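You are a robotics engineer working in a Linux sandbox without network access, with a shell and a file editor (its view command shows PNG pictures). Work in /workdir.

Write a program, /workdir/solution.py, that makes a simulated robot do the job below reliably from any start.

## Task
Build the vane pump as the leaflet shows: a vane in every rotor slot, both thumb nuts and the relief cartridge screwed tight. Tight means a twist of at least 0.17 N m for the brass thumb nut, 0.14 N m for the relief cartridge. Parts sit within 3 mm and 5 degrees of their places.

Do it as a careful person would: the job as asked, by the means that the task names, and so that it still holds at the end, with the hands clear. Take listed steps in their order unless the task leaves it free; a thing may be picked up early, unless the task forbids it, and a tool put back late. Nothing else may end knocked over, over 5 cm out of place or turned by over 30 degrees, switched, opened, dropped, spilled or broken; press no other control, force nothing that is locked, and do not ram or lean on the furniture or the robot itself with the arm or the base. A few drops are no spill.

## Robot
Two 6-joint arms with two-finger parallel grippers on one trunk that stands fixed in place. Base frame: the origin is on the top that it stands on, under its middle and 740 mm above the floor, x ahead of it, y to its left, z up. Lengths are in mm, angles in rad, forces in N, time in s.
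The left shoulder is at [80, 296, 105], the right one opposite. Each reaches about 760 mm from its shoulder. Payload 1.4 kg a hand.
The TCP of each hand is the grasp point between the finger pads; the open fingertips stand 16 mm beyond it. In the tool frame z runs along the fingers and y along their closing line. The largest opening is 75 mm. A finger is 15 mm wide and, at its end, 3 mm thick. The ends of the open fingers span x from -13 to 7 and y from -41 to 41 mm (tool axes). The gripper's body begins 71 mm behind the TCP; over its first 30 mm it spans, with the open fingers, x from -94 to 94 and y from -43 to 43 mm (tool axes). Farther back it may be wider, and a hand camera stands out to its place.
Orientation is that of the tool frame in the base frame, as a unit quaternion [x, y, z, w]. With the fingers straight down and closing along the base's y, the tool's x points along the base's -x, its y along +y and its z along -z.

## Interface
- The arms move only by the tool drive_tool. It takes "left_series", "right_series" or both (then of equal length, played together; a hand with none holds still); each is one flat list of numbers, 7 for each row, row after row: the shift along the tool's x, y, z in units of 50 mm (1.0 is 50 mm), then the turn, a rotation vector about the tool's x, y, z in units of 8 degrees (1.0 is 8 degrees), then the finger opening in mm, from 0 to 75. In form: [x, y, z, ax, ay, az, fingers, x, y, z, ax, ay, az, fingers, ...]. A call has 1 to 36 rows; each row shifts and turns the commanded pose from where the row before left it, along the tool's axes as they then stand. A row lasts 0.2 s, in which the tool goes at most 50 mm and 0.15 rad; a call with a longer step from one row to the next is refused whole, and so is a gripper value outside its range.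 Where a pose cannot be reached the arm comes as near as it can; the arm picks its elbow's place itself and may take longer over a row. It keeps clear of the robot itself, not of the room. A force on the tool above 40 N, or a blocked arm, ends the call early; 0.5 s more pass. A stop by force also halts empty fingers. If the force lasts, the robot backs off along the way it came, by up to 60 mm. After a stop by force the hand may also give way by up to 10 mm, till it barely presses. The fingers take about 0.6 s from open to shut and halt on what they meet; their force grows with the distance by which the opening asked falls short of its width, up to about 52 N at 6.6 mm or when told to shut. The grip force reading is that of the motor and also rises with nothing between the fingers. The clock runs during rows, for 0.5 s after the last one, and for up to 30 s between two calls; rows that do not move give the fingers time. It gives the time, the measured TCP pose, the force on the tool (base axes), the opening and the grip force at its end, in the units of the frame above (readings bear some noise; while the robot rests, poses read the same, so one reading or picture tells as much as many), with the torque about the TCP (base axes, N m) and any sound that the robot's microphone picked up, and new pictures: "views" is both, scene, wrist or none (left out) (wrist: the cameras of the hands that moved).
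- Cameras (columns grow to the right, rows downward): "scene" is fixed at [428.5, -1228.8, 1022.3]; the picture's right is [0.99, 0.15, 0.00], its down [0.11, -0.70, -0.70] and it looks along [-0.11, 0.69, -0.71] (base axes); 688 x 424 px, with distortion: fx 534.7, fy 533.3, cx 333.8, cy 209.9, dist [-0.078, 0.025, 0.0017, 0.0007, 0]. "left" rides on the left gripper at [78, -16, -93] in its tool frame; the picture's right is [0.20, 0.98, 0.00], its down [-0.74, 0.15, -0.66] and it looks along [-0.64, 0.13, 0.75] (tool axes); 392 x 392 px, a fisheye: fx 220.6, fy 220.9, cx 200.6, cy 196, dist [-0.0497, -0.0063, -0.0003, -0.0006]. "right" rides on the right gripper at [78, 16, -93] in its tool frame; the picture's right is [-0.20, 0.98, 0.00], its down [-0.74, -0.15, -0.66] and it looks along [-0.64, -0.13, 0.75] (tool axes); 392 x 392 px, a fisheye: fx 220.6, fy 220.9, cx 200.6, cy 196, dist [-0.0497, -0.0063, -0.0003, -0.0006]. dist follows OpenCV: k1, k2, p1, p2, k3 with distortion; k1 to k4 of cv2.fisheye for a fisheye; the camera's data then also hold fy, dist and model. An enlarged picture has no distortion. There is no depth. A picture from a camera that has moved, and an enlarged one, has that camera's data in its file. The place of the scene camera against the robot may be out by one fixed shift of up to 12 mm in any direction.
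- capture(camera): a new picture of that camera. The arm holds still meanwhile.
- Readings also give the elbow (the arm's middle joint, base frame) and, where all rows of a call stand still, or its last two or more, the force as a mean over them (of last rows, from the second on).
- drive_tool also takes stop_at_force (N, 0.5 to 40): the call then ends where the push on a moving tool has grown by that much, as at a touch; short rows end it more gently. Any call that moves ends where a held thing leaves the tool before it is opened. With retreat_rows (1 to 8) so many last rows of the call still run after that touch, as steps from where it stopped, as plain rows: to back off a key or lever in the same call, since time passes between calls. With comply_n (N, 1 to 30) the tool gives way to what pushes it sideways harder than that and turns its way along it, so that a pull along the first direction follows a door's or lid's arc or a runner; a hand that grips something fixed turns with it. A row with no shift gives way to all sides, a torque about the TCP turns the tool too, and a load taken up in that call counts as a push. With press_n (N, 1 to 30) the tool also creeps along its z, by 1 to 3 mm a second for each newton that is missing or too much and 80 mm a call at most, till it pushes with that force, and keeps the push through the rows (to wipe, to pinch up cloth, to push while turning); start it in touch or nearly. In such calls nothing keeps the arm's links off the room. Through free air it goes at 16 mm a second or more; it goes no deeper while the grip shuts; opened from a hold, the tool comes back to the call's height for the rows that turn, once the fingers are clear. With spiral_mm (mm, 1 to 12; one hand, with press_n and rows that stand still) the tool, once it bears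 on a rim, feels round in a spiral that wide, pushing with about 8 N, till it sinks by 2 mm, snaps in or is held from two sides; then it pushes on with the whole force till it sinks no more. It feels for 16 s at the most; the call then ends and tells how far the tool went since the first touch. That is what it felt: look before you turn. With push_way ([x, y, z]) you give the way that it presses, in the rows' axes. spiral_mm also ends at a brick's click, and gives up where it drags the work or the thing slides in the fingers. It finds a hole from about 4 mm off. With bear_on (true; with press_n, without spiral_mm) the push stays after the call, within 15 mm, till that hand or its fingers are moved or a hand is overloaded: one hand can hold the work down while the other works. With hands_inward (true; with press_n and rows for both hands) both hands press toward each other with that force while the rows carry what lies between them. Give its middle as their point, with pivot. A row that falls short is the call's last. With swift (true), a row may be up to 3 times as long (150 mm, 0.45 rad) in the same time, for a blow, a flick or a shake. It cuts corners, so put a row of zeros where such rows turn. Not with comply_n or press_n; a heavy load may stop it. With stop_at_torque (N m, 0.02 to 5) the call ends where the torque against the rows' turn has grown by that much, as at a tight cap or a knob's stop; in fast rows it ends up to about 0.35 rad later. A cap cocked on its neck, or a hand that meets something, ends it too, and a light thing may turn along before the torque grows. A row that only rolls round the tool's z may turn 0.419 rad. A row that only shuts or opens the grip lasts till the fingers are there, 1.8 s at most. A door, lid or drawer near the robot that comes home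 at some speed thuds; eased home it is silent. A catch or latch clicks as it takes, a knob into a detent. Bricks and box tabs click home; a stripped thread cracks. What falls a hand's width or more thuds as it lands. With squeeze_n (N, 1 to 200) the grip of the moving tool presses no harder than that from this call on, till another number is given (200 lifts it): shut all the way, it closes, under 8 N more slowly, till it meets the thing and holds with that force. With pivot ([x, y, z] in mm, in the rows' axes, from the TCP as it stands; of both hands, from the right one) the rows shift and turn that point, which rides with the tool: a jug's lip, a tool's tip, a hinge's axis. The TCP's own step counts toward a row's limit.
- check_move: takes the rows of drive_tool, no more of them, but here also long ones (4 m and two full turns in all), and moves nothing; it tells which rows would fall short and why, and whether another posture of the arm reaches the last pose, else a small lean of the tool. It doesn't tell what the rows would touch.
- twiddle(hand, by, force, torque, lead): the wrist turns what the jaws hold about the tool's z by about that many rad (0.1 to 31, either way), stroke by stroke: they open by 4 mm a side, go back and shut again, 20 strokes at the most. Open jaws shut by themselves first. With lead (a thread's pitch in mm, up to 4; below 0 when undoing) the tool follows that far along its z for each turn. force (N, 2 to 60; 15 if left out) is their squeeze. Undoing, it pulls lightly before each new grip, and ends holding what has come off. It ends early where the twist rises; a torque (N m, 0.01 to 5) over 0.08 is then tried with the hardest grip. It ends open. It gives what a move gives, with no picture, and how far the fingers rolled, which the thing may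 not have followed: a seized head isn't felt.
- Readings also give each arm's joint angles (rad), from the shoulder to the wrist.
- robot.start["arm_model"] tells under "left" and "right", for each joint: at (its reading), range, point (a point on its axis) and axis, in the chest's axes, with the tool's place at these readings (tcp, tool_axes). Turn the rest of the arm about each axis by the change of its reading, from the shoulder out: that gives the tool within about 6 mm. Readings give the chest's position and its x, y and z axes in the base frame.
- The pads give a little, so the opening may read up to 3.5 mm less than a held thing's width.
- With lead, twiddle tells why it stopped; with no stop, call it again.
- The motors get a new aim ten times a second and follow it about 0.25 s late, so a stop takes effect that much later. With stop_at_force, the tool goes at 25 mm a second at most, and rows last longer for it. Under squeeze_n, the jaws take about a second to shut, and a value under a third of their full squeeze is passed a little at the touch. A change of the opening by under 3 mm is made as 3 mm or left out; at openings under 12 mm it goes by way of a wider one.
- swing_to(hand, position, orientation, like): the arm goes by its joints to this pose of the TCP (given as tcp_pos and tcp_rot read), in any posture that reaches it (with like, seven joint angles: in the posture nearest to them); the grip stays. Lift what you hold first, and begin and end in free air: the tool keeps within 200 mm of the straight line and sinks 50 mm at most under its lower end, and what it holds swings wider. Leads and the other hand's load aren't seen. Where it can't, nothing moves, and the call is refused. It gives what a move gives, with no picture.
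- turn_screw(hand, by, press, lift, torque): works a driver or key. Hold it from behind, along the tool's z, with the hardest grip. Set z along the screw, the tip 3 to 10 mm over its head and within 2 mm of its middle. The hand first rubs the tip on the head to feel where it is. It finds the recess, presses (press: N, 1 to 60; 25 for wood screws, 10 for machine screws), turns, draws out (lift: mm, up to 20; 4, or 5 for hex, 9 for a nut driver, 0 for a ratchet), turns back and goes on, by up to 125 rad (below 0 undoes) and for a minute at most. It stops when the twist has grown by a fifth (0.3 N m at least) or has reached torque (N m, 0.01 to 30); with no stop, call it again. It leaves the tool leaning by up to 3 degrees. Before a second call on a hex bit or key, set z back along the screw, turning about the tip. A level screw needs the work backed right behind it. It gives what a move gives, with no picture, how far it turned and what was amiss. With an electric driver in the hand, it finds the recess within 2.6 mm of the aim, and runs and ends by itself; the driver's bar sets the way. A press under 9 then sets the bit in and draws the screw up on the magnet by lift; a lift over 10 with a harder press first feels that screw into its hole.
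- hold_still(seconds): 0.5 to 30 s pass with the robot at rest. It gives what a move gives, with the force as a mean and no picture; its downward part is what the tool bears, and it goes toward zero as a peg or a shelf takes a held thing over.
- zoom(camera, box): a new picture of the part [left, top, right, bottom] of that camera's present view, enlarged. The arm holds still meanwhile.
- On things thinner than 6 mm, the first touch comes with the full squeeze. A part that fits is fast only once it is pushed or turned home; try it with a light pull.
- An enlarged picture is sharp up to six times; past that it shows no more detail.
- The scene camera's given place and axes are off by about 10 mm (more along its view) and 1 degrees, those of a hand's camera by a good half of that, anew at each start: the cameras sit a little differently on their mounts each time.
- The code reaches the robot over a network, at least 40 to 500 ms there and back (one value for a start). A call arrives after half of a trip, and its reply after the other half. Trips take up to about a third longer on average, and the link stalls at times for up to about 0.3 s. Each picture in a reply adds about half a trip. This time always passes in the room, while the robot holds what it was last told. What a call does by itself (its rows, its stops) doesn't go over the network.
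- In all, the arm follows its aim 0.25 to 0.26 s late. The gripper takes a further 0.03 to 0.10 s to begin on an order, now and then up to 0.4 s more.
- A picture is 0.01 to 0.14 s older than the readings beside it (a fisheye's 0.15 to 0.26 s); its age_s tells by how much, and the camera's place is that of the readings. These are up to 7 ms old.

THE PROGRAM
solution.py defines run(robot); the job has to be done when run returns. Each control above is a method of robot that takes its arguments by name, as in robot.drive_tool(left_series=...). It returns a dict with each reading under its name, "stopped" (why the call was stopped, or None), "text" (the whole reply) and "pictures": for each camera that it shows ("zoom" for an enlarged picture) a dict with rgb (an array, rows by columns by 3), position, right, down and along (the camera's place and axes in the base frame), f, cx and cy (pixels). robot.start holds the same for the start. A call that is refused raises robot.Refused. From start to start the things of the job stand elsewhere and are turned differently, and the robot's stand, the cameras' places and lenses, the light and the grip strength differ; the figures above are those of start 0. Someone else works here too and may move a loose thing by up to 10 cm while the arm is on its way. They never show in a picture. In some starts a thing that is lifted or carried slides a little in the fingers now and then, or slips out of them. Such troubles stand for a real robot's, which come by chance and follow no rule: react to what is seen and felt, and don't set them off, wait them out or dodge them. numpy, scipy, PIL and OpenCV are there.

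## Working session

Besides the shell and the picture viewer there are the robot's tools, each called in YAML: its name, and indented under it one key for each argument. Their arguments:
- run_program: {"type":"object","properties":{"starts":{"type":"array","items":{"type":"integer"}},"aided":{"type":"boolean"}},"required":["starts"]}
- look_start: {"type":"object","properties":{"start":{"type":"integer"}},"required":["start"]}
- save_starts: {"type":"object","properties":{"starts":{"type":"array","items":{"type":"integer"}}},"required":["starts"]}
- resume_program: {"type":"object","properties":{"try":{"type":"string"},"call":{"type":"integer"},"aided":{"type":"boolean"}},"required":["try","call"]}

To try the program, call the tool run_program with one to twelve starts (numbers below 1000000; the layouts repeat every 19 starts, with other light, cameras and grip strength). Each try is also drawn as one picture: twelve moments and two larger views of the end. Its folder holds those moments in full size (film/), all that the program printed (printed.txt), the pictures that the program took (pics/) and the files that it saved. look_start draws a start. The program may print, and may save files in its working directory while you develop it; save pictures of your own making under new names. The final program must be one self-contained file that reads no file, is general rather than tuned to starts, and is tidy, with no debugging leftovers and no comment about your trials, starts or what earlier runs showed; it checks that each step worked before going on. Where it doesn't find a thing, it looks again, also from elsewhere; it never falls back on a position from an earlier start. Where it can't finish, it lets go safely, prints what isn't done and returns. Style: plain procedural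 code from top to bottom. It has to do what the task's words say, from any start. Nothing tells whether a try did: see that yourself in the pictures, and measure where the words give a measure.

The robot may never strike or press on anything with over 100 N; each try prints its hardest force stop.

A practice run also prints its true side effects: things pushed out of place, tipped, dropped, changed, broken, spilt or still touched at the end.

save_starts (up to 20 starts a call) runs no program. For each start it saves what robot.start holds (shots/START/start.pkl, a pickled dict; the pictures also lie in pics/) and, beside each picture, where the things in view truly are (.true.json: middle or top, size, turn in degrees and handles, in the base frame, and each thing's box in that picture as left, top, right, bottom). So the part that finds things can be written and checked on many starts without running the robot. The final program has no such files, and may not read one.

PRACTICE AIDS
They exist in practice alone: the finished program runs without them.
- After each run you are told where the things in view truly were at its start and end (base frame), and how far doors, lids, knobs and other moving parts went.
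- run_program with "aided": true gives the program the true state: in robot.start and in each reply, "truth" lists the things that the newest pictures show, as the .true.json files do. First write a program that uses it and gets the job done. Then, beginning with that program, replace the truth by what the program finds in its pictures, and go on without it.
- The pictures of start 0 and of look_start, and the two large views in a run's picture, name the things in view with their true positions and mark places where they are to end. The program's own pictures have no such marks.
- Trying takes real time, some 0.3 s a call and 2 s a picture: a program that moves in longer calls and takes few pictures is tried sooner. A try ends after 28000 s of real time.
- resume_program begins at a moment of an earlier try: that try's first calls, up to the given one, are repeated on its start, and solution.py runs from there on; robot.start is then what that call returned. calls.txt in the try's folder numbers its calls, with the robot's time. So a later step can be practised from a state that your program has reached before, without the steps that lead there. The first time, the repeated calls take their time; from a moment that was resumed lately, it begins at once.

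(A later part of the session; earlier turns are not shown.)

```bash
cd /workdir; ls; ls src dev runs; wc -l src/*.py; cat src/a_geo.py src/b_shapes.py
```

```text
dev
mont.py
pics
runs
shots
solution.py
src
start0
v
dev:
__pycache__
cart.pkl
dv.py
fing.pkl
fing2.pkl
kin.pkl
leaf.pkl
lib0.py
nut.pkl
ortho.py
pl.pkl
pumpobs.pkl
pumpobs2.pkl
pumpobs3.pkl
pumpobs4.pkl
run.py
t1.py
t10.py
t11.py
t12.py
t13.py
t14.py
t15.py
t16.py
t17.py
t2.py
t3.py
t4.py
t5.py
t6.py
t7.py
t8.py
t9.py

runs:
002_start1
003_start1
004_start1
005_start12
005_start17
005_start5
005_start8
006_start1
006_start10
006_start18
006_start2
006_start4
006_start9
007_start1
007_start10
007_start4
008_start3
008_start9
009_start1
009_start10
010_start1
010_start16
010_start7
011_start1
012_start1
012_start10
013_start10
013_start17
013_start7

src:
a_geo.py
b_shapes.py
c_vision.py
d_arm.py
e_plan.py
f_look.py
g_find.py
h_hand.py
  210 src/a_geo.py
  142 src/b_shapes.py
  181 src/c_vision.py
  135 src/d_arm.py
  242 src/e_plan.py
  226 src/f_look.py
   71 src/g_find.py
  136 src/h_hand.py
 1343 total
import os

os.environ.setdefault('OPENBLAS_NUM_THREADS', '1')

from itertools import product
from math import cos, sin
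from types import SimpleNamespace as Record

import cv2
import numpy as np
from numpy.linalg import inv, norm
from scipy.spatial import ConvexHull, cKDTree
from scipy.spatial.transform import Rotation

cv2.setNumThreads(1)
PI = np.pi
DEG = PI / 180
UP = np.array([0., 0., 1.])


# ---------------------------------------------------------------- poses

def pose(p=(0, 0, 0), turn=(0, 0, 0)):
    """A 4 x 4 pose from a place and a rotation vector."""
    T = np.eye(4)
    T[:3, :3] = cv2.Rodrigues(np.array(turn, float))[0]
    T[:3, 3] = p
    return T


def shift(x=0., y=0., z=0.):
    return np.array([[1, 0, 0, x], [0, 1, 0, y], [0, 0, 1, z], [0, 0, 0, 1.]])


def rot_x(a):
    return np.array([[1, 0, 0, 0], [0, cos(a), -sin(a), 0], [0, sin(a), cos(a), 0], [0, 0, 0, 1.]])


def rot_y(a):
    return np.array([[cos(a), 0, sin(a), 0], [0, 1, 0, 0], [-sin(a), 0, cos(a), 0], [0, 0, 0, 1.]])


def rot_z(a):
    return np.array([[cos(a), -sin(a), 0, 0], [sin(a), cos(a), 0, 0], [0, 0, 1, 0], [0, 0, 0, 1.]])


def twist(T):
    """The six numbers (place, rotation vector) that pose() makes T from."""
    R = T[:3, :3]
    w = np.array([R[2, 1] - R[1, 2], R[0, 2] - R[2, 0], R[1, 0] - R[0, 1]]) / 2
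    s, c = norm(w), (np.trace(R) - 1) / 2
    if c < 0 and s < 1e-3:
        return np.r_[T[:3, 3], cv2.Rodrigues(R)[0].ravel()]
    return np.r_[T[:3, 3], w * (np.arctan2(s, c) / s if s > 1e-12 else 1)]


def moved(T, points):
    return np.asarray(points, float) @ T[:3, :3].T + T[:3, 3]


def yaw_of(T):
    return np.arctan2(T[1, 0] - T[0, 1], T[0, 0] + T[1, 1])


def tilt_of(T):
    return np.arccos(np.clip(T[2, 2], -1, 1))


def wrap(a, period=2 * PI):
    return (a + period / 2) % period - period / 2


def unit(v):
    return v / (norm(v, axis=-1, keepdims=True) + 1e-12)


def blend(A, B, s):
    """The pose at the share s of the straight way from A to B."""
    d = twist(inv(A) @ B) * s
    return A @ pose(d[:3], d[3:])


# ---------------------------------------------------------------- shapes
# A shape is a list of convex solids and a table of short pieces of its edges. A row of the table
# holds the piece's middle, the way to its end, the normals of the two faces that meet there, a flag
# for a crease (other edges show only where they are the outline), and how deep in a hole it lies.

def edge_rows(a, b, n1, n2, crease, step, sunk=0.):
    n = max(1, int(round(norm(b - a) / step)))
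    points = a + (b - a) * ((np.arange(n) + 0.5) / n)[:, None]
    return np.c_[points, np.tile(np.r_[(b - a) / (2 * n), n1, n2, crease, sunk], (n, 1))]


def solid(*levels, step=2.):
    """The convex solid round some (outline, height) levels."""
    points = np.vstack([np.c_[outline, np.full(len(outline), z)] for outline, z in levels])
    hull = ConvexHull(points)
    planes, rows = hull.equations, []
    for i, k in product(range(len(planes)), range(3)):
        j = hull.neighbors[i, k]
        flat = planes[i, :3] @ planes[j, :3]
        if j > i and flat < 0.9999:
            a, b = points[np.delete(hull.simplices[i], k)]
            rows.append(edge_rows(a, b, planes[i, :3], planes[j, :3], flat < 0.8, step))
    planes = planes[np.unique(planes.round(3) + 0., axis=0, return_index=True)[1]]
    return Record(solids=[(planes, points[hull.vertices])], edges=np.vstack(rows))


def mark(outline, z, normal=UP, step=2.):
    """A closed line on a face: a hole's rim or a print."""
    points = np.c_[outline, np.full(len(outline), z)]
    rows = [edge_rows(a, b, normal, normal, 1, step) for a, b in zip(points, np.roll(points, 1, 0))]
    return Record(solids=[], edges=np.vstack(rows))


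def hole(rim, foot, z, depth, step=2.):
    """A hole in the level z whose bevel runs from the outline rim down to the outline foot."""
    points, rows = np.c_[foot, np.full(len(foot), z - depth)], []
    for a, b in zip(points, np.roll(points, -1, 0)):
        normal = unit(unit(np.cross(UP, b - a)) + 0.8 * UP)
        rows.append(edge_rows(a, b, normal, normal, 1, step, depth))
    return joined(mark(rim, z, step=step), Record(solids=[], edges=np.vstack(rows)))


def unmarked(shape):
    """The shape as something that only hides what lies behind it."""
    return Record(solids=shape.solids, edges=shape.edges[:0])


def placed(T, shape):
    R, e = T[:3, :3], shape.edges
    edges = np.c_[moved(T, e[:, :3]), e[:, 3:6] @ R.T, e[:, 6:9] @ R.T, e[:, 9:12] @ R.T, e[:, 12:]]
    back = inv(T)
    return Record(solids=[(planes @ back, moved(T, corners)) for planes, corners in shape.solids], edges=edges)


def joined(*shapes):
    return Record(solids=[s for shape in shapes for s in shape.solids],
                  edges=np.vstack([np.zeros((0, 14))] + [shape.edges for shape in shapes]))


def corners_of(shape):
    return np.vstack([corners for _, corners in shape.solids])


def circle(r, n=24, x=0., y=0., phase=0.):
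    a = phase + np.arange(n) * 2 * PI / n
    return np.c_[x + r * np.cos(a), y + r * np.sin(a)]


def rectangle(length, width, x=0., y=0.):
    return np.array([[1, 1], [-1, 1], [-1, -1], [1, -1]]) * [length / 2, width / 2] + [x, y]


def bevelled(outline, z0, z1, bevel, step=2.):
    """A prism with bevelled top and bottom edges; outline(inset) gives its outline."""
    return solid((outline(bevel), z0), (outline(0), z0 + bevel), (outline(0), z1 - bevel), (outline(bevel), z1),
                 step=step)


def capped(outline, z0, z1, bevel, step=2.):
    """A prism with a bevelled top edge."""
    return solid((outline(0), z0), (outline(0), z1 - bevel), (outline(bevel), z1), step=step)


def prism(outline, z0, z1, step=2.):
    return solid((outline, z0), (outline, z1), step=step)


def knurled(tips, valleys, teeth, z0, z1, bevel, step=2.):
    """A toothed wheel with bevelled ends; its solid is the core inside the teeth."""
    star = circle(1, 2 * teeth)
    radii = np.tile([tips, valleys], teeth)[:, None]
    rings = np.array([np.c_[star * (radii - inset), np.full(len(star), z)]
                      for inset, z in ((bevel, z0), (0, z0 + bevel), (0, z1 - bevel), (bevel, z1))])
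    ahead = np.roll(rings, -1, 1)
    sides = unit(np.cross(ahead[:-1] - rings[:-1], rings[1:] - rings[:-1]))
    faces = [np.tile(-UP, (len(star), 1)), *sides, np.tile(UP, (len(star), 1))]
    rows = [edge_rows(rings[k, i], ahead[k, i], faces[k][i], faces[k + 1][i], 1, step)
            for k, i in product(range(4), range(len(star)))]
    rows += [edge_rows(rings[1, i], rings[2, i], sides[1, i - 1], sides[1, i], 1, step) for i in range(0, len(star), 2)]
    core = bevelled(lambda i: circle(valleys - 0.03 - i, teeth, phase=PI / teeth), z0, z1, bevel)
    return Record(solids=core.solids, edges=np.vstack(rows))


def band(radius, z):
    """A line round a shaft."""
    points = np.c_[circle(radius + 0.05), np.full(24, z)]
    rows = [edge_rows(a, b, *[unit((a + b) * [1, 1, 0])] * 2, 1, 9) for a, b in zip(points, np.roll(points, 1, 0))]
    return Record(solids=[], edges=np.vstack(rows))


def hidden(eye, points, solids, slack=0.3):
    """Which points are hidden from the eye by one of the solids."""
    span = norm(eye - points, axis=1)
    way = (eye - points) / span[:, None]
    out = np.zeros(len(points), bool)
    for planes, corners in solids:
        middle = corners.mean(0)
        radius = norm(corners - middle, axis=1).max()
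        along = ((middle - points) * way).sum(1)
        near = np.flatnonzero(~out & (along > -radius)
                              & (((middle - points) ** 2).sum(1) - along ** 2 < radius ** 2))
        if len(near):
            rate = way[near] @ planes[:, :3].T
            t = -(points[near] @ planes[:, :3].T + planes[:, 3] + 0.02) / np.where(abs(rate) < 1e-9, 1e-9, rate)
            enter = np.where(rate < -1e-9, t, 0).max(1).clip(0)
            leave = np.minimum(np.where(rate >= -1e-9, t, np.inf).min(1), span[near])
            out[near] = leave - enter > slack
    return out


# ---------------------------------------------------------------- the things of the job
# The pump's frame lies on the table under the shaft, with x toward the relief port. A loose part's
# frame is in the middle of its underside as it is fitted, with x along its long side.

STUD_X, PORT_X = 40., 92.1
BODY_TOP, PORT_TOP, SHAFT_TOP, STUD_TOP = 44., 33.5, 74.2, 95.6
PLATE_TOP = BODY_TOP + 8
RING_TOP = PLATE_TOP + 24
COVER_TOP = RING_TOP + 12
POCKETS = list(product((-60, -20, 20, 60), (-20, 20)))


def lozenge(grow):
    """The outline that body, plate, ring and cover share, grown by so much."""
    a = np.array([13.5, 41, 66]) * DEG
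    r = np.array([10.6, 10.7, 10.9]) + grow
    quarter = np.r_[np.c_[STUD_X + r * np.cos(a), r * np.sin(a)], circle(30 + grow, 32, phase=PI / 32)[5:8]]
    return np.vstack([quarter * signs for signs in product((1, -1), repeat=2)])


def stud_holes(z):
    return joined(*[hole(circle(4.47, 16, x), circle(3.48, 16, x), z, 1) for x in (-STUD_X, STUD_X)])


def pump_shape():
    base = 8.05
    bits = [bevelled(lambda i: rectangle(200.2 - 2 * i, 100.2 - 2 * i, 25), 0, 8, 1.7, 3),
            capped(lambda i: lozenge(4.2 - i), base, BODY_TOP, 1.5),
            capped(lambda i: circle(6.85 - i), BODY_TOP + 0.05, 51.5, 0.6),
            capped(lambda i: rectangle(9.05 - 2 * i, 9.05 - 2 * i), BODY_TOP, SHAFT_TOP, 1.24),
            capped(lambda i: rectangle(36.2 - 2 * i, 28 - 2 * i, 58), base, 29.8, 3),
            prism(rectangle(34, 36, PORT_X), base, PORT_TOP),
            hole(circle(7.68, 24, PORT_X), circle(6.55, 24, PORT_X), PORT_TOP, 1.15),
            mark(rectangle(70.1, 14.05, 62.15, -38.1), base)]
    for side in (-1, 1):
        bits.append(capped(lambda i: circle(3 - i, 16, side * STUD_X), BODY_TOP + 0.05, STUD_TOP, 1))
        bits += [prism(circle(4.5, 6, 25 + end * 88.3, side * 39.2), base, 10.1) for end in (-1, 1)]
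        plug = joined(prism(circle(12.1, 6, phase=PI / 6), 28, 42.25), capped(lambda i: circle(8.95 - i), 42.3, 49.15, 0.9))
        bits.append(placed(pose((0, 0, 24.85), (-side * PI / 2, 0, 0)), plug))
    return joined(*bits)


def plate_shape():
    bits = [bevelled(lambda i: lozenge(-i), 0, 8, 0.45), stud_holes(8),
            hole(circle(8.8, 16, phase=PI / 16), circle(7.8, 16, phase=PI / 16), 8, 1)]
    for k in range(4):
        a = (45 + 90 * k + np.linspace(-24, 24, 5)) * DEG
        arc = np.c_[np.cos(a), np.sin(a)]
        bits.append(mark(np.r_[15.47 * arc, 19.5 * arc[::-1]], 8))
    return joined(*bits)


def ring_shape():
    bore = circle(1, 36)
    return joined(capped(lambda i: lozenge(-i), 0, 24, 0.5), stud_holes(24),
                  hole(bore * [26.5, 23.1], bore * [25.5, 22.1], 24, 1))


def cover_shape():
    sleeves = [mark(circle(r / np.cos(PI / 12), 12, x, phase=PI / 12), 12.05)
               for r in (5, 6) for x in (-STUD_X, STUD_X)]
    return joined(prism(lozenge(0), 0, 12), *sleeves)


def rotor_shape():
    def land(inset):
        half, r = 2.29 + inset, 21 - inset
        a = np.linspace(-1, 1, 4) * (PI / 8 - np.arcsin(half / r))
        return np.r_[[[half / sin(PI / 8), 0]], r * np.c_[np.cos(a), np.sin(a)]]

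    hub = capped(lambda i: circle((9 - i) / cos(PI / 8), 8, phase=PI / 8), 0, 24, 0.82, 1.5)
    shape = joined(hub, *[placed(rot_z((k + 0.5) * PI / 4), capped(land, 0, 24, 0.82, 1.5)) for k in range(8)])
    shape.edges = shape.edges[shape.edges[:, 2] > 0.5]
    return shape


def vane_shape():
    return bevelled(lambda i: np.r_[rectangle(11 - 2 * i, 3), rectangle(10, 4 - 2 * i)], 0, 24, 0.5, 1.5)


def holder_shape():
    pockets = [hole(rectangle(6.4, 13.6, x, y), rectangle(4.8, 12, x, y), 12, 0.8, 1.5) for x, y in POCKETS]
    return joined(prism(rectangle(160, 70), 0, 12, 4), *pockets)


def nut_shape():
    return joined(knurled(12.5, 11.84, 24, 2.94, 13, 0.34), unmarked(prism(circle(6), 0, 2.9)),
                  hole(circle(3.79, 16), circle(3.35, 16), 13.05, 0.44))


def cartridge_shape():
    return joined(bevelled(lambda i: circle(6 - i), 0, 19, 1.23), band(5.95, 5.52), band(5.95, 6.53),
                  bevelled(lambda i: circle(10.74 - i / 0.866, 6, phase=PI / 6), 15.95, 25, 1.14),
                  knurled(13, 12.27, 20, 23.94, 41.94, 0.5))


def leaflet_shape():
    """The frame is in the middle of the sheet's lower edge, with x to the reader's right."""
    prints = [mark(rectangle(137, 68, 100.5, 46), 0.05, step=10), mark(rectangle(400, 88, 0, 227), 0.05, step=14)]
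    sheet = joined(prism(rectangle(420, 302, 0, 151), -2, 0, 10), *prints)
    return joined(placed(rot_x(60.8 * DEG), sheet), prism(rectangle(420, 200, 0, 101), 0, 2, 10))


# Cuts through a finger: z, x of the front, y of the pad, y of the outer face, x of the back.
FINGER = np.array([(16, 5.3, 0, 2.2, -5.7), (14.44, 5.1, 0, 3.12, -7.5), (1.85, 5.05, 0.05, 5.37, -18.8),
                   (-11.47, 5.3, 0.84, 7.6, -30.9), (-40, 5.5, 2.25, 19.36, -53.8), (-64, 5.5, 3, 25, -75)])


def fingers_shape(opening):
    """Both fingers in the tool frame; only their outlines count as edges."""
    bits = []
    for side, k in product((-1, 1), range(len(FINGER) - 1)):
        bit = solid(*[((np.array([[front, pad], [front, outer], [back, pad + 1], [back, pad]]) + [0, opening / 2])
                       * [1, side], z) for z, front, pad, outer, back in FINGER[k:k + 2]], step=1.5)
        e = bit.edges
        e[:, 12] = 0
        bit.edges = e[((abs(e[:, 5]) > 1e-3) | (e[:, 2] > 15)) & (e[:, 2] > -40)]
        bits.append(bit)
    return joined(*bits)


def kind_of(name, shape, period=2 * PI, blocks=None, drop=0., **more):
    """A kind of thing. It looks the same after a turn by period; blocks are the corners of its bulk."""
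    return Record(name=name, shape=shape, period=period, blocks=blocks or [corners_of(shape)], drop=drop, **more)


PUMP = kind_of('pump body', pump_shape())
PUMP.blocks = [corners for _, corners in PUMP.shape.solids if corners[:, 2].max() > 11 or np.ptp(corners[:, 0]) > 50]
LEAFLET = kind_of('leaflet', leaflet_shape())
HOLDER = kind_of('vane holder', holder_shape(), PI)
# A part weighs weight (N). It is gripped with the fingertips tip above its underside, closing along
# its y turned by one of turns, where it is width wide.
FLANKS = np.array([0, 11.25, -11.25, 22.5, -22.5, 180, 191.25, 168.75, 202.5, 157.5]) * DEG
PLATE = kind_of('port plate', plate_shape(), PI, weight=2.4, tip=2., turns=FLANKS, width=60)
ROTOR = kind_of('rotor', rotor_shape(), PI / 4, weight=1.8, tip=8., turns=(np.arange(8) + 0.5) * PI / 4, width=42)
RING = kind_of('cam ring', ring_shape(), PI, weight=3.7, tip=7., turns=FLANKS, width=60)
VANE = kind_of('vane', vane_shape(), PI, weight=0., tip=15., turns=(0, PI), width=4, drop=11.)
COVER = kind_of('cover', cover_shape(), PI, weight=0.6, tip=3., turns=FLANKS, width=60)
NUT = kind_of('thumb nut', nut_shape(), PI / 12, weight=0.4, tip=3.5, turns=np.arange(24) * PI / 12, width=25)
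CARTRIDGE = kind_of('relief cartridge', cartridge_shape(), PI / 3, weight=0.8, tip=27., turns=np.arange(20) * PI / 10, width=26)
```

```bash
cd /workdir; cat src/c_vision.py src/d_arm.py
```

```text
# ---------------------------------------------------------------- fitting shapes to pictures
# A view is an enlarged picture (which has no distortion) with the pose of its camera.

def make_view(picture, camera):
    rgb = np.asarray(picture['rgb'])[..., :3]
    return Record(rgb=rgb, T=camera, f=picture['f'], centre=np.array([picture['cx'], picture['cy']]), edges=None)


def slopes(rgb):
    """How steeply the colour changes at each pixel, and in which direction."""
    smooth = cv2.GaussianBlur(np.asarray(rgb, np.float32), (0, 0), 0.7)
    gx, gy = (cv2.Scharr(smooth, cv2.CV_32F, dx, 1 - dx, scale=1 / 32) for dx in (1, 0))
    xx, xy, yy = (gx * gx).sum(2), (gx * gy).sum(2), (gy * gy).sum(2)
    return np.sqrt(np.hypot(xx - yy, 2 * xy)), 0.5 * np.arctan2(2 * xy, xx - yy)


def project(view, points):
    d = (points - view.T[:3, 3]) @ view.T[:3, :3]
    return view.centre + view.f * d[..., :2] / np.maximum(d[..., 2:], 1e-3)


def in_picture(view, uv, margin=2):
    return ((uv > margin) & (uv < np.array(view.rgb.shape[1::-1]) - 1 - margin)).all(-1)


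def sample(image, uv):
    """The image's values at a list or a grid of places."""
    uv = np.asarray(uv, np.float32)
    if uv.ndim == 2:
        grid = np.resize(uv, (len(uv) // 1000 + 1, 1000, 2))
        return sample(image, grid).reshape(-1, *image.shape[2:])[:len(uv)]
    return cv2.remap(image, uv[..., 0], uv[..., 1], cv2.INTER_LINEAR, borderMode=cv2.BORDER_REPLICATE)


def seen_edges(eye, shape, T, screens=()):
    """The rows of the shape's edge table that show to the eye when the shape is at T."""
    back = inv(T)
    e = shape.edges
    to_eye = unit(moved(back, eye) - e[:, :3])
    a, b = (to_eye * e[:, 6:9]).sum(1), (to_eye * e[:, 9:12]).sum(1)
    e = e[(a * b < 0) | ((e[:, 12] > 0) & (a > 0.08) & (b > 0.08))]
    e = e[~hidden(moved(back, eye), e[:, :3] + 3 * e[:, 13:] * unit(moved(back, eye) - e[:, :3]), shape.solids)]
    return e[~hidden(eye, moved(T, e[:, :3]), [s for screen in screens for s in screen.solids])]


def picture_edges(view):
    """The edge points of the picture, with their normals and how clear each is (0 to 1)."""
    if view.edges is None:
        size, angle = slopes(view.rgb)
        grain = max(2., 3 * np.percentile(size[::3, ::3], 35))
        j, i = np.nonzero((size > grain) & (size > 0.3 * cv2.dilate(size, np.ones((5, 5)))))
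        uv, normals = np.c_[i, j].astype(float), np.c_[np.cos(angle[j, i]), np.sin(angle[j, i])]
        left, right = (sample(size, (uv + s * normals)) for s in (-1, 1))
        mid = size[j, i]
        peak = (mid > left) & (mid >= right) & in_picture(view, uv)
        uv += normals * (0.5 * (left - right) / np.minimum(left + right - 2 * mid, -1e-6))[:, None]
        clear = (mid[peak] - 0.8 * grain) / (mid[peak] + 0.8 * grain)
        view.edges = Record(uv=uv[peak], normals=normals[peak], clear=clear, tree=cKDTree(uv[peak]))
    return view.edges


def pair_edges(view, rows, T, reach):
    """Pairs the edge rows of a shape at T with the picture's edge points within reach pixels."""
    points = moved(T, rows[:, :3])
    uv = project(view, points)
    along = project(view, points + rows[:, 3:6] @ T[:3, :3].T) - uv
    half = norm(along, axis=1)
    across = unit(along[:, ::-1] * [1, -1])
    edges = picture_edges(view)
    lists = edges.tree.query_ball_point(uv, np.hypot(half, reach))
    i = np.repeat(np.arange(len(uv)), [len(near) for near in lists])
    j = np.concatenate([[], *lists]).astype(int)
    d = edges.uv[j] - uv[i]
    agree = (edges.normals[j] * across[i]).sum(1) ** 2
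    keep = (abs((d * along[i]).sum(1)) <= half[i] ** 2) & (agree > 0.8)
    i, j, d, agree = i[keep], j[keep], d[keep], agree[keep]
    to_camera = inv(view.T) @ T
    c = moved(to_camera, rows[:, :3])
    pull = np.c_[across, -(across * c[:, :2]).sum(1) / c[:, 2]] * view.f / c[:, 2:] @ to_camera[:3, :3]
    return Record(J=np.c_[pull, np.cross(rows[:, :3], pull)], length=2 * half, row=i, point=j,
                  offset=(d * across[i]).sum(1), clear=edges.clear[j] * np.minimum(1, 8 * (agree - 0.8)))


def pair_weights(pairs, moves, width):
    """How much each pair counts once the rows have moved across themselves by so many pixels."""
    near = np.exp(-0.5 * ((pairs.offset - moves[pairs.row]) / width) ** 2)
    weights = pairs.clear * near / (np.bincount(pairs.point, near)[pairs.point] + 0.15)
    claimed = np.bincount(pairs.row, weights, len(moves))
    return weights / np.maximum(claimed / (pairs.length + 0.5), 1)[pairs.row]


def fit(sights, T, spread, widths=(5, 3, 2, 1.3, 0.9, 0.7), anchor=None):
    """Moves a thing from T till its edges lie on those of the pictures.

    A sight is a view, the thing's shape in it, and the shapes that may hide it there.
    spread is how far (mm and rad, in the shape's axes) it may plausibly be from the anchor, or
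    from T. The result holds the pose and its covariance, the length in pixels of the edges that
    should show, and the share of them that was found.
    """
    anchor = T if anchor is None else anchor
    prior = np.diag(1 / np.asarray(spread, float) ** 2)
    result = Record(T=T, score=0., length=0., cov=inv(prior))
    for width in widths:
        paired = []
        for view, shape, screens in sights:
            rows = seen_edges(view.T[:3, 3], shape, T, screens)
            rows = rows[in_picture(view, project(view, moved(T, rows[:, :3])))]
            if len(rows):
                paired.append(pair_edges(view, rows, T, 3 * width + 1))
        if not paired:
            return result
        length = sum(pairs.length.sum() for pairs in paired)
        noise = width ** 2 * max(5., length / 150)
        away, step = twist(inv(anchor) @ T), np.zeros(6)
        for _ in range(6):
            info, push = prior, -prior @ away
            for pairs in paired:
                weights = pair_weights(pairs, pairs.J @ step, width) / noise
                info = info + (pairs.J.T * np.bincount(pairs.row, weights, len(pairs.J))) @ pairs.J
                push = push + pairs.J.T @ np.bincount(pairs.row, weights * pairs.offset, len(pairs.J))
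            step = np.linalg.solve(info, push)
        T = T @ pose(step[:3], step[3:])
        found = sum(pair_weights(pairs, pairs.J @ step, 0.6).sum() for pairs in paired)
        result = Record(T=T, score=found / length, length=length, cov=inv(info))
    return result


def top_view(view, centre, half, z, grain):
    """The picture as seen from above on the level z, and which of its pixels are real."""
    ticks = np.arange(-int(half / grain), int(half / grain) + 1) * grain
    x, y = np.meshgrid(centre[0] + ticks, centre[1] + ticks)
    uv = project(view, np.dstack([x, y, np.full_like(x, z)]))
    shrink = grain * view.f / norm(view.T[:3, 3] - [*centre[:2], z])
    rgb = cv2.GaussianBlur(view.rgb, (0, 0), 0.35 * shrink) if shrink > 1.5 else view.rgb
    return sample(rgb, uv.clip(-9, 2000)), in_picture(view, uv)


def direction_maps(rgb, real):
    """For each of 12 directions, how clearly an edge of that direction runs near each pixel."""
    size, angle = slopes(rgb)
    ridge = size > 0.75 * cv2.dilate(size, np.ones((3, 3)))
    clear = np.maximum(size - 1.5, 0) * ridge * real
    clear = clear / (clear + 6)
    maps = []
    for k in range(12):
        m = (clear * np.cos(angle - k * PI / 12) ** 12).astype(np.float32)
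        m = cv2.GaussianBlur(cv2.dilate(m, np.ones((2, 2)), anchor=(k % 2, k % 2)), (0, 0), 0.9)
        maps.append(m - 0.5 * cv2.blur(m, (15, 15)))
    return maps


def search(view, shape, T, radius, turns, grain, screens=(), keep=3):
    """The best poses for the shape within radius of T, level with it and turned by one of turns."""
    eye = view.T[:3, 3]
    corners = moved(T, corners_of(shape))
    z = corners[:, 2].mean()
    layouts = []
    for turn in turns:
        U = pose(T[:3, 3], (0, 0, turn)) @ shift(*-T[:3, 3]) @ T
        rows = seen_edges(eye, shape, U, screens)
        rows = rows[::len(rows) // 250 + 1]
        ends = [moved(U, rows[:, :3] + s * rows[:, 3:6]) - eye for s in (0, 0.1)]
        a, b = (eye[:2] + e[:, :2] * (z - eye[2]) / np.minimum(e[:, 2:], -1) for e in ends)
        directions = np.round(np.arctan2((a - b)[:, 0], (b - a)[:, 1]) / (PI / 12)).astype(int) % 12
        layouts.append((U, np.round((a - T[:2, 3]) / grain).astype(int).clip(-300, 300), directions))
    r = int(radius / grain) + 1
    n = r + max(abs(cells).max(initial=0) for _, cells, _ in layouts) + 1
    maps = direction_maps(*top_view(view, T[:2, 3], (n + 0.5) * grain, z, grain))
    scores = np.zeros((len(layouts), 2 * r + 1, 2 * r + 1), np.float32)
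    for score, (_, cells, directions) in zip(scores, layouts):
        for (i, j), k in zip(cells + n - r, directions):
            score += maps[k][j:j + 2 * r + 1, i:i + 2 * r + 1]
        score /= max(len(cells), 1)
    best = []
    for _ in range(keep):
        k, j, i = np.unravel_index(scores.argmax(), scores.shape)
        best.append((scores[k, j, i], shift((i - r) * grain, (j - r) * grain) @ layouts[k][0]))
        scores[max(k - 2, 0):k + 3, max(j - 4, 0):j + 5, max(i - 4, 0):i + 5] = -1
    return best


# ---------------------------------------------------------------- the arms
# Joints, from the shoulder out: swing, shoulder, elbow, wrist pitch, wrist yaw, roll.

LOWEST = np.array([-2.5, -1.5, 0.32, -1.5, -1.5, -2.02])
HIGHEST = np.array([2.5, 2.0, 3.0, 1.505, 1.5, 2.02])
AXES = (2, 1, 1, 1, 0, 2)
UPPER_ARM, FOREARM, WRIST, HAND = 264., (245., 60.), 74., np.array([44., 0., 166.3])
FRICTION = np.array([5.5, 15.5, 12.5, 8.5, 9.5, 10.5]) / 1000  # how far a joint trails its command
BACKLASH = np.array([2.7, 1., 0.1, 1.1, 2., 2.2]) / 1000
STIFFNESS = np.array([80., 80., 80., 10., 10., 10.]) * 1000  # N mm / rad
DOWN = rot_y(PI)

world = Record()


def link_poses(arm, q):
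    """The frames of the six joints, and last that of the tool."""
    frames = [shift(*arm.base) @ rot_z(q[0])]
    frames.append(frames[-1] @ shift(20) @ rot_y(q[1]))
    frames.append(frames[-1] @ shift(0, 0, UPPER_ARM) @ rot_y(q[2] - PI / 2))
    frames.append(frames[-1] @ shift(FOREARM[0], 0, FOREARM[1]) @ rot_y(q[3] - PI / 2))
    frames.append(frames[-1] @ shift(0, 0, -WRIST) @ rot_x(q[4]))
    frames.append(frames[-1] @ rot_z(q[5]))
    return frames + [frames[-1] @ DOWN @ shift(*HAND)]


def tool_pose(arm, q):
    return link_poses(arm, q)[-1]


def joints_for(arm, T):
    """The joint angles that put the tool at T; not numbers where the arm is too short."""
    w = T[:3, 3] - T[:3, :3] @ HAND - arm.base
    swing = np.arctan2(w[1], w[0])
    M = rot_z(-swing) @ T @ DOWN
    pitch = np.arctan2(M[0, 2], M[2, 2])
    out, up = np.hypot(w[0], w[1]) - 20 + WRIST * sin(pitch), w[2] + WRIST * cos(pitch)
    fore = np.hypot(*FOREARM)
    bend = (out ** 2 + up ** 2 - UPPER_ARM ** 2 - fore ** 2) / (2 * UPPER_ARM * fore)
    if abs(bend) > 1:
        return np.full(6, np.nan)
    bend = np.arccos(bend)
    shoulder = np.arctan2(out, up) - np.arctan2(fore * sin(bend), UPPER_ARM + fore * cos(bend))
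    elbow = bend + np.arctan2(FOREARM[1], FOREARM[0])
    return np.array([swing, shoulder, elbow, pitch + PI - shoulder - elbow,
                     -np.arcsin(np.clip(M[1, 2], -1, 1)), np.arctan2(M[1, 0], M[1, 1])])


def joint_torques(frames, point, force, first=0):
    """What a force at a point of the arm, beyond joint number first, does to the joints up to it."""
    levers = np.array([point - F[:3, 3] for F in frames[:6]])
    axes = np.array([F[:3, k] for F, k in zip(frames, AXES)])
    return (np.cross(levers, force) * axes).sum(1) * (np.arange(6) <= first)


def joint_errors(arm, q, belief=None):
    """How far the true joint angles lie from those read: six offsets, and sag under the arm's weight."""
    errors = (world.belief if belief is None else belief)[arm.slots]
    frames = link_poses(arm, q)
    weights = [(1, (frames[1] + frames[2])[:3, 3] / 2, 12), (2, (frames[2] + frames[3])[:3, 3] / 2, 10),
               (4, frames[4][:3, 3], 9), (5, moved(frames[6], (-30, 0, -100)), 9)]
    load = sum(joint_torques(frames, point, -weight * UP, joint) for joint, point, weight in weights) / 1000
    return errors[:6] + load * [0, errors[6], errors[7], errors[8], errors[8], 0]


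def true_joints(arm, belief=None):
    return arm.read - arm.play + joint_errors(arm, arm.read, belief)


def hand_pose(arm, belief=None):
    return tool_pose(arm, true_joints(arm, belief))


def slack(arm, q):
    """How far the true angles q are from the nearest stop of a joint; below zero beyond it."""
    if np.isnan(q[0]):
        return -1.
    errors = world.belief[arm.slots]
    q = q - errors[:6] - np.array([0, 8, 0, 0, 0, 0]) * errors[6] - np.array([0, 0, 5.6, 0, 0, 0]) * errors[7]
    return min((q - LOWEST).min(), (HIGHEST - q).min())


def camera_pose(picture):
    axes = np.c_[picture['right'], picture['down'], picture['along']]
    return pose(picture['position'], Rotation.from_matrix(axes).as_rotvec())


def read_joints(arm, reply):
    """The joint angles of a reply, refined by the place of the tool that comes with them."""
    j = reply[arm.name + '_joint angles']
    T = tool_pose(arm, [-arm.side * j[0], j[1], j[3], j[4], arm.side * (j[5] - PI / 2), arm.side * j[6]])
    T[:3, 3] += 0.7 * (reply[arm.name + '_tcp_pos'] - T[:3, 3])
    return joints_for(arm, T)


def take_reading(reply):
    world.reply = reply
    for arm in world.arms:
        q = read_joints(arm, reply)
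        arm.play = np.clip(arm.play + q - arm.read, -BACKLASH, BACKLASH)
        arm.read, arm.width = q, reply[arm.name + '_width']
    return reply


def new_arm(name, side, start):
    arm = Record(name=name, side=side, base=np.round(start['chest position']) + [60, 300 * side, 0], grip=75.,
                 held=None, doubt=25., play=np.zeros(6), bias=np.zeros(6), friction=FRICTION.copy(), heading=np.zeros(6),
                 lens=start['pictures'][name], slots=slice(3, 12) if side > 0 else slice(12, 21))
    arm.read = arm.aim = read_joints(arm, start)
    arm.mount = inv(tool_pose(arm, arm.read)) @ camera_pose(arm.lens)
    return arm


def send(arm, aims, grip=None, **options):
    """Commands these joint angles one after another, in as many rows as it takes."""
    arm.grip = arm.grip if grip is None else float(np.clip(grip, 0, 75))
    rows, T = [], tool_pose(arm, arm.aim)
    for aim in aims:
        aim = np.clip(aim, LOWEST - 0.025, HIGHEST + 0.025)
        d = twist(inv(T) @ tool_pose(arm, aim))
        n = int(max(norm(d[:3]) / 42, norm(d[3:]) / 0.13)) + 1
        for k in range(1, n + 1):
            U = tool_pose(arm, arm.aim + (aim - arm.aim) * k / n)
            d = twist(inv(T) @ U)
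            rows.append([*d[:3] / 50, *d[3:] / (8 * DEG), arm.grip])
            T = U
        arm.aim = aim
    for k in range(0, len(rows), 36):
        series = {arm.name + '_series': [round(float(x), 7) for row in rows[k:k + 36] for x in row]}
        reply = take_reading(world.robot.drive_tool(**series, **options))
        if reply['stopped']:
            break
    return reply
```

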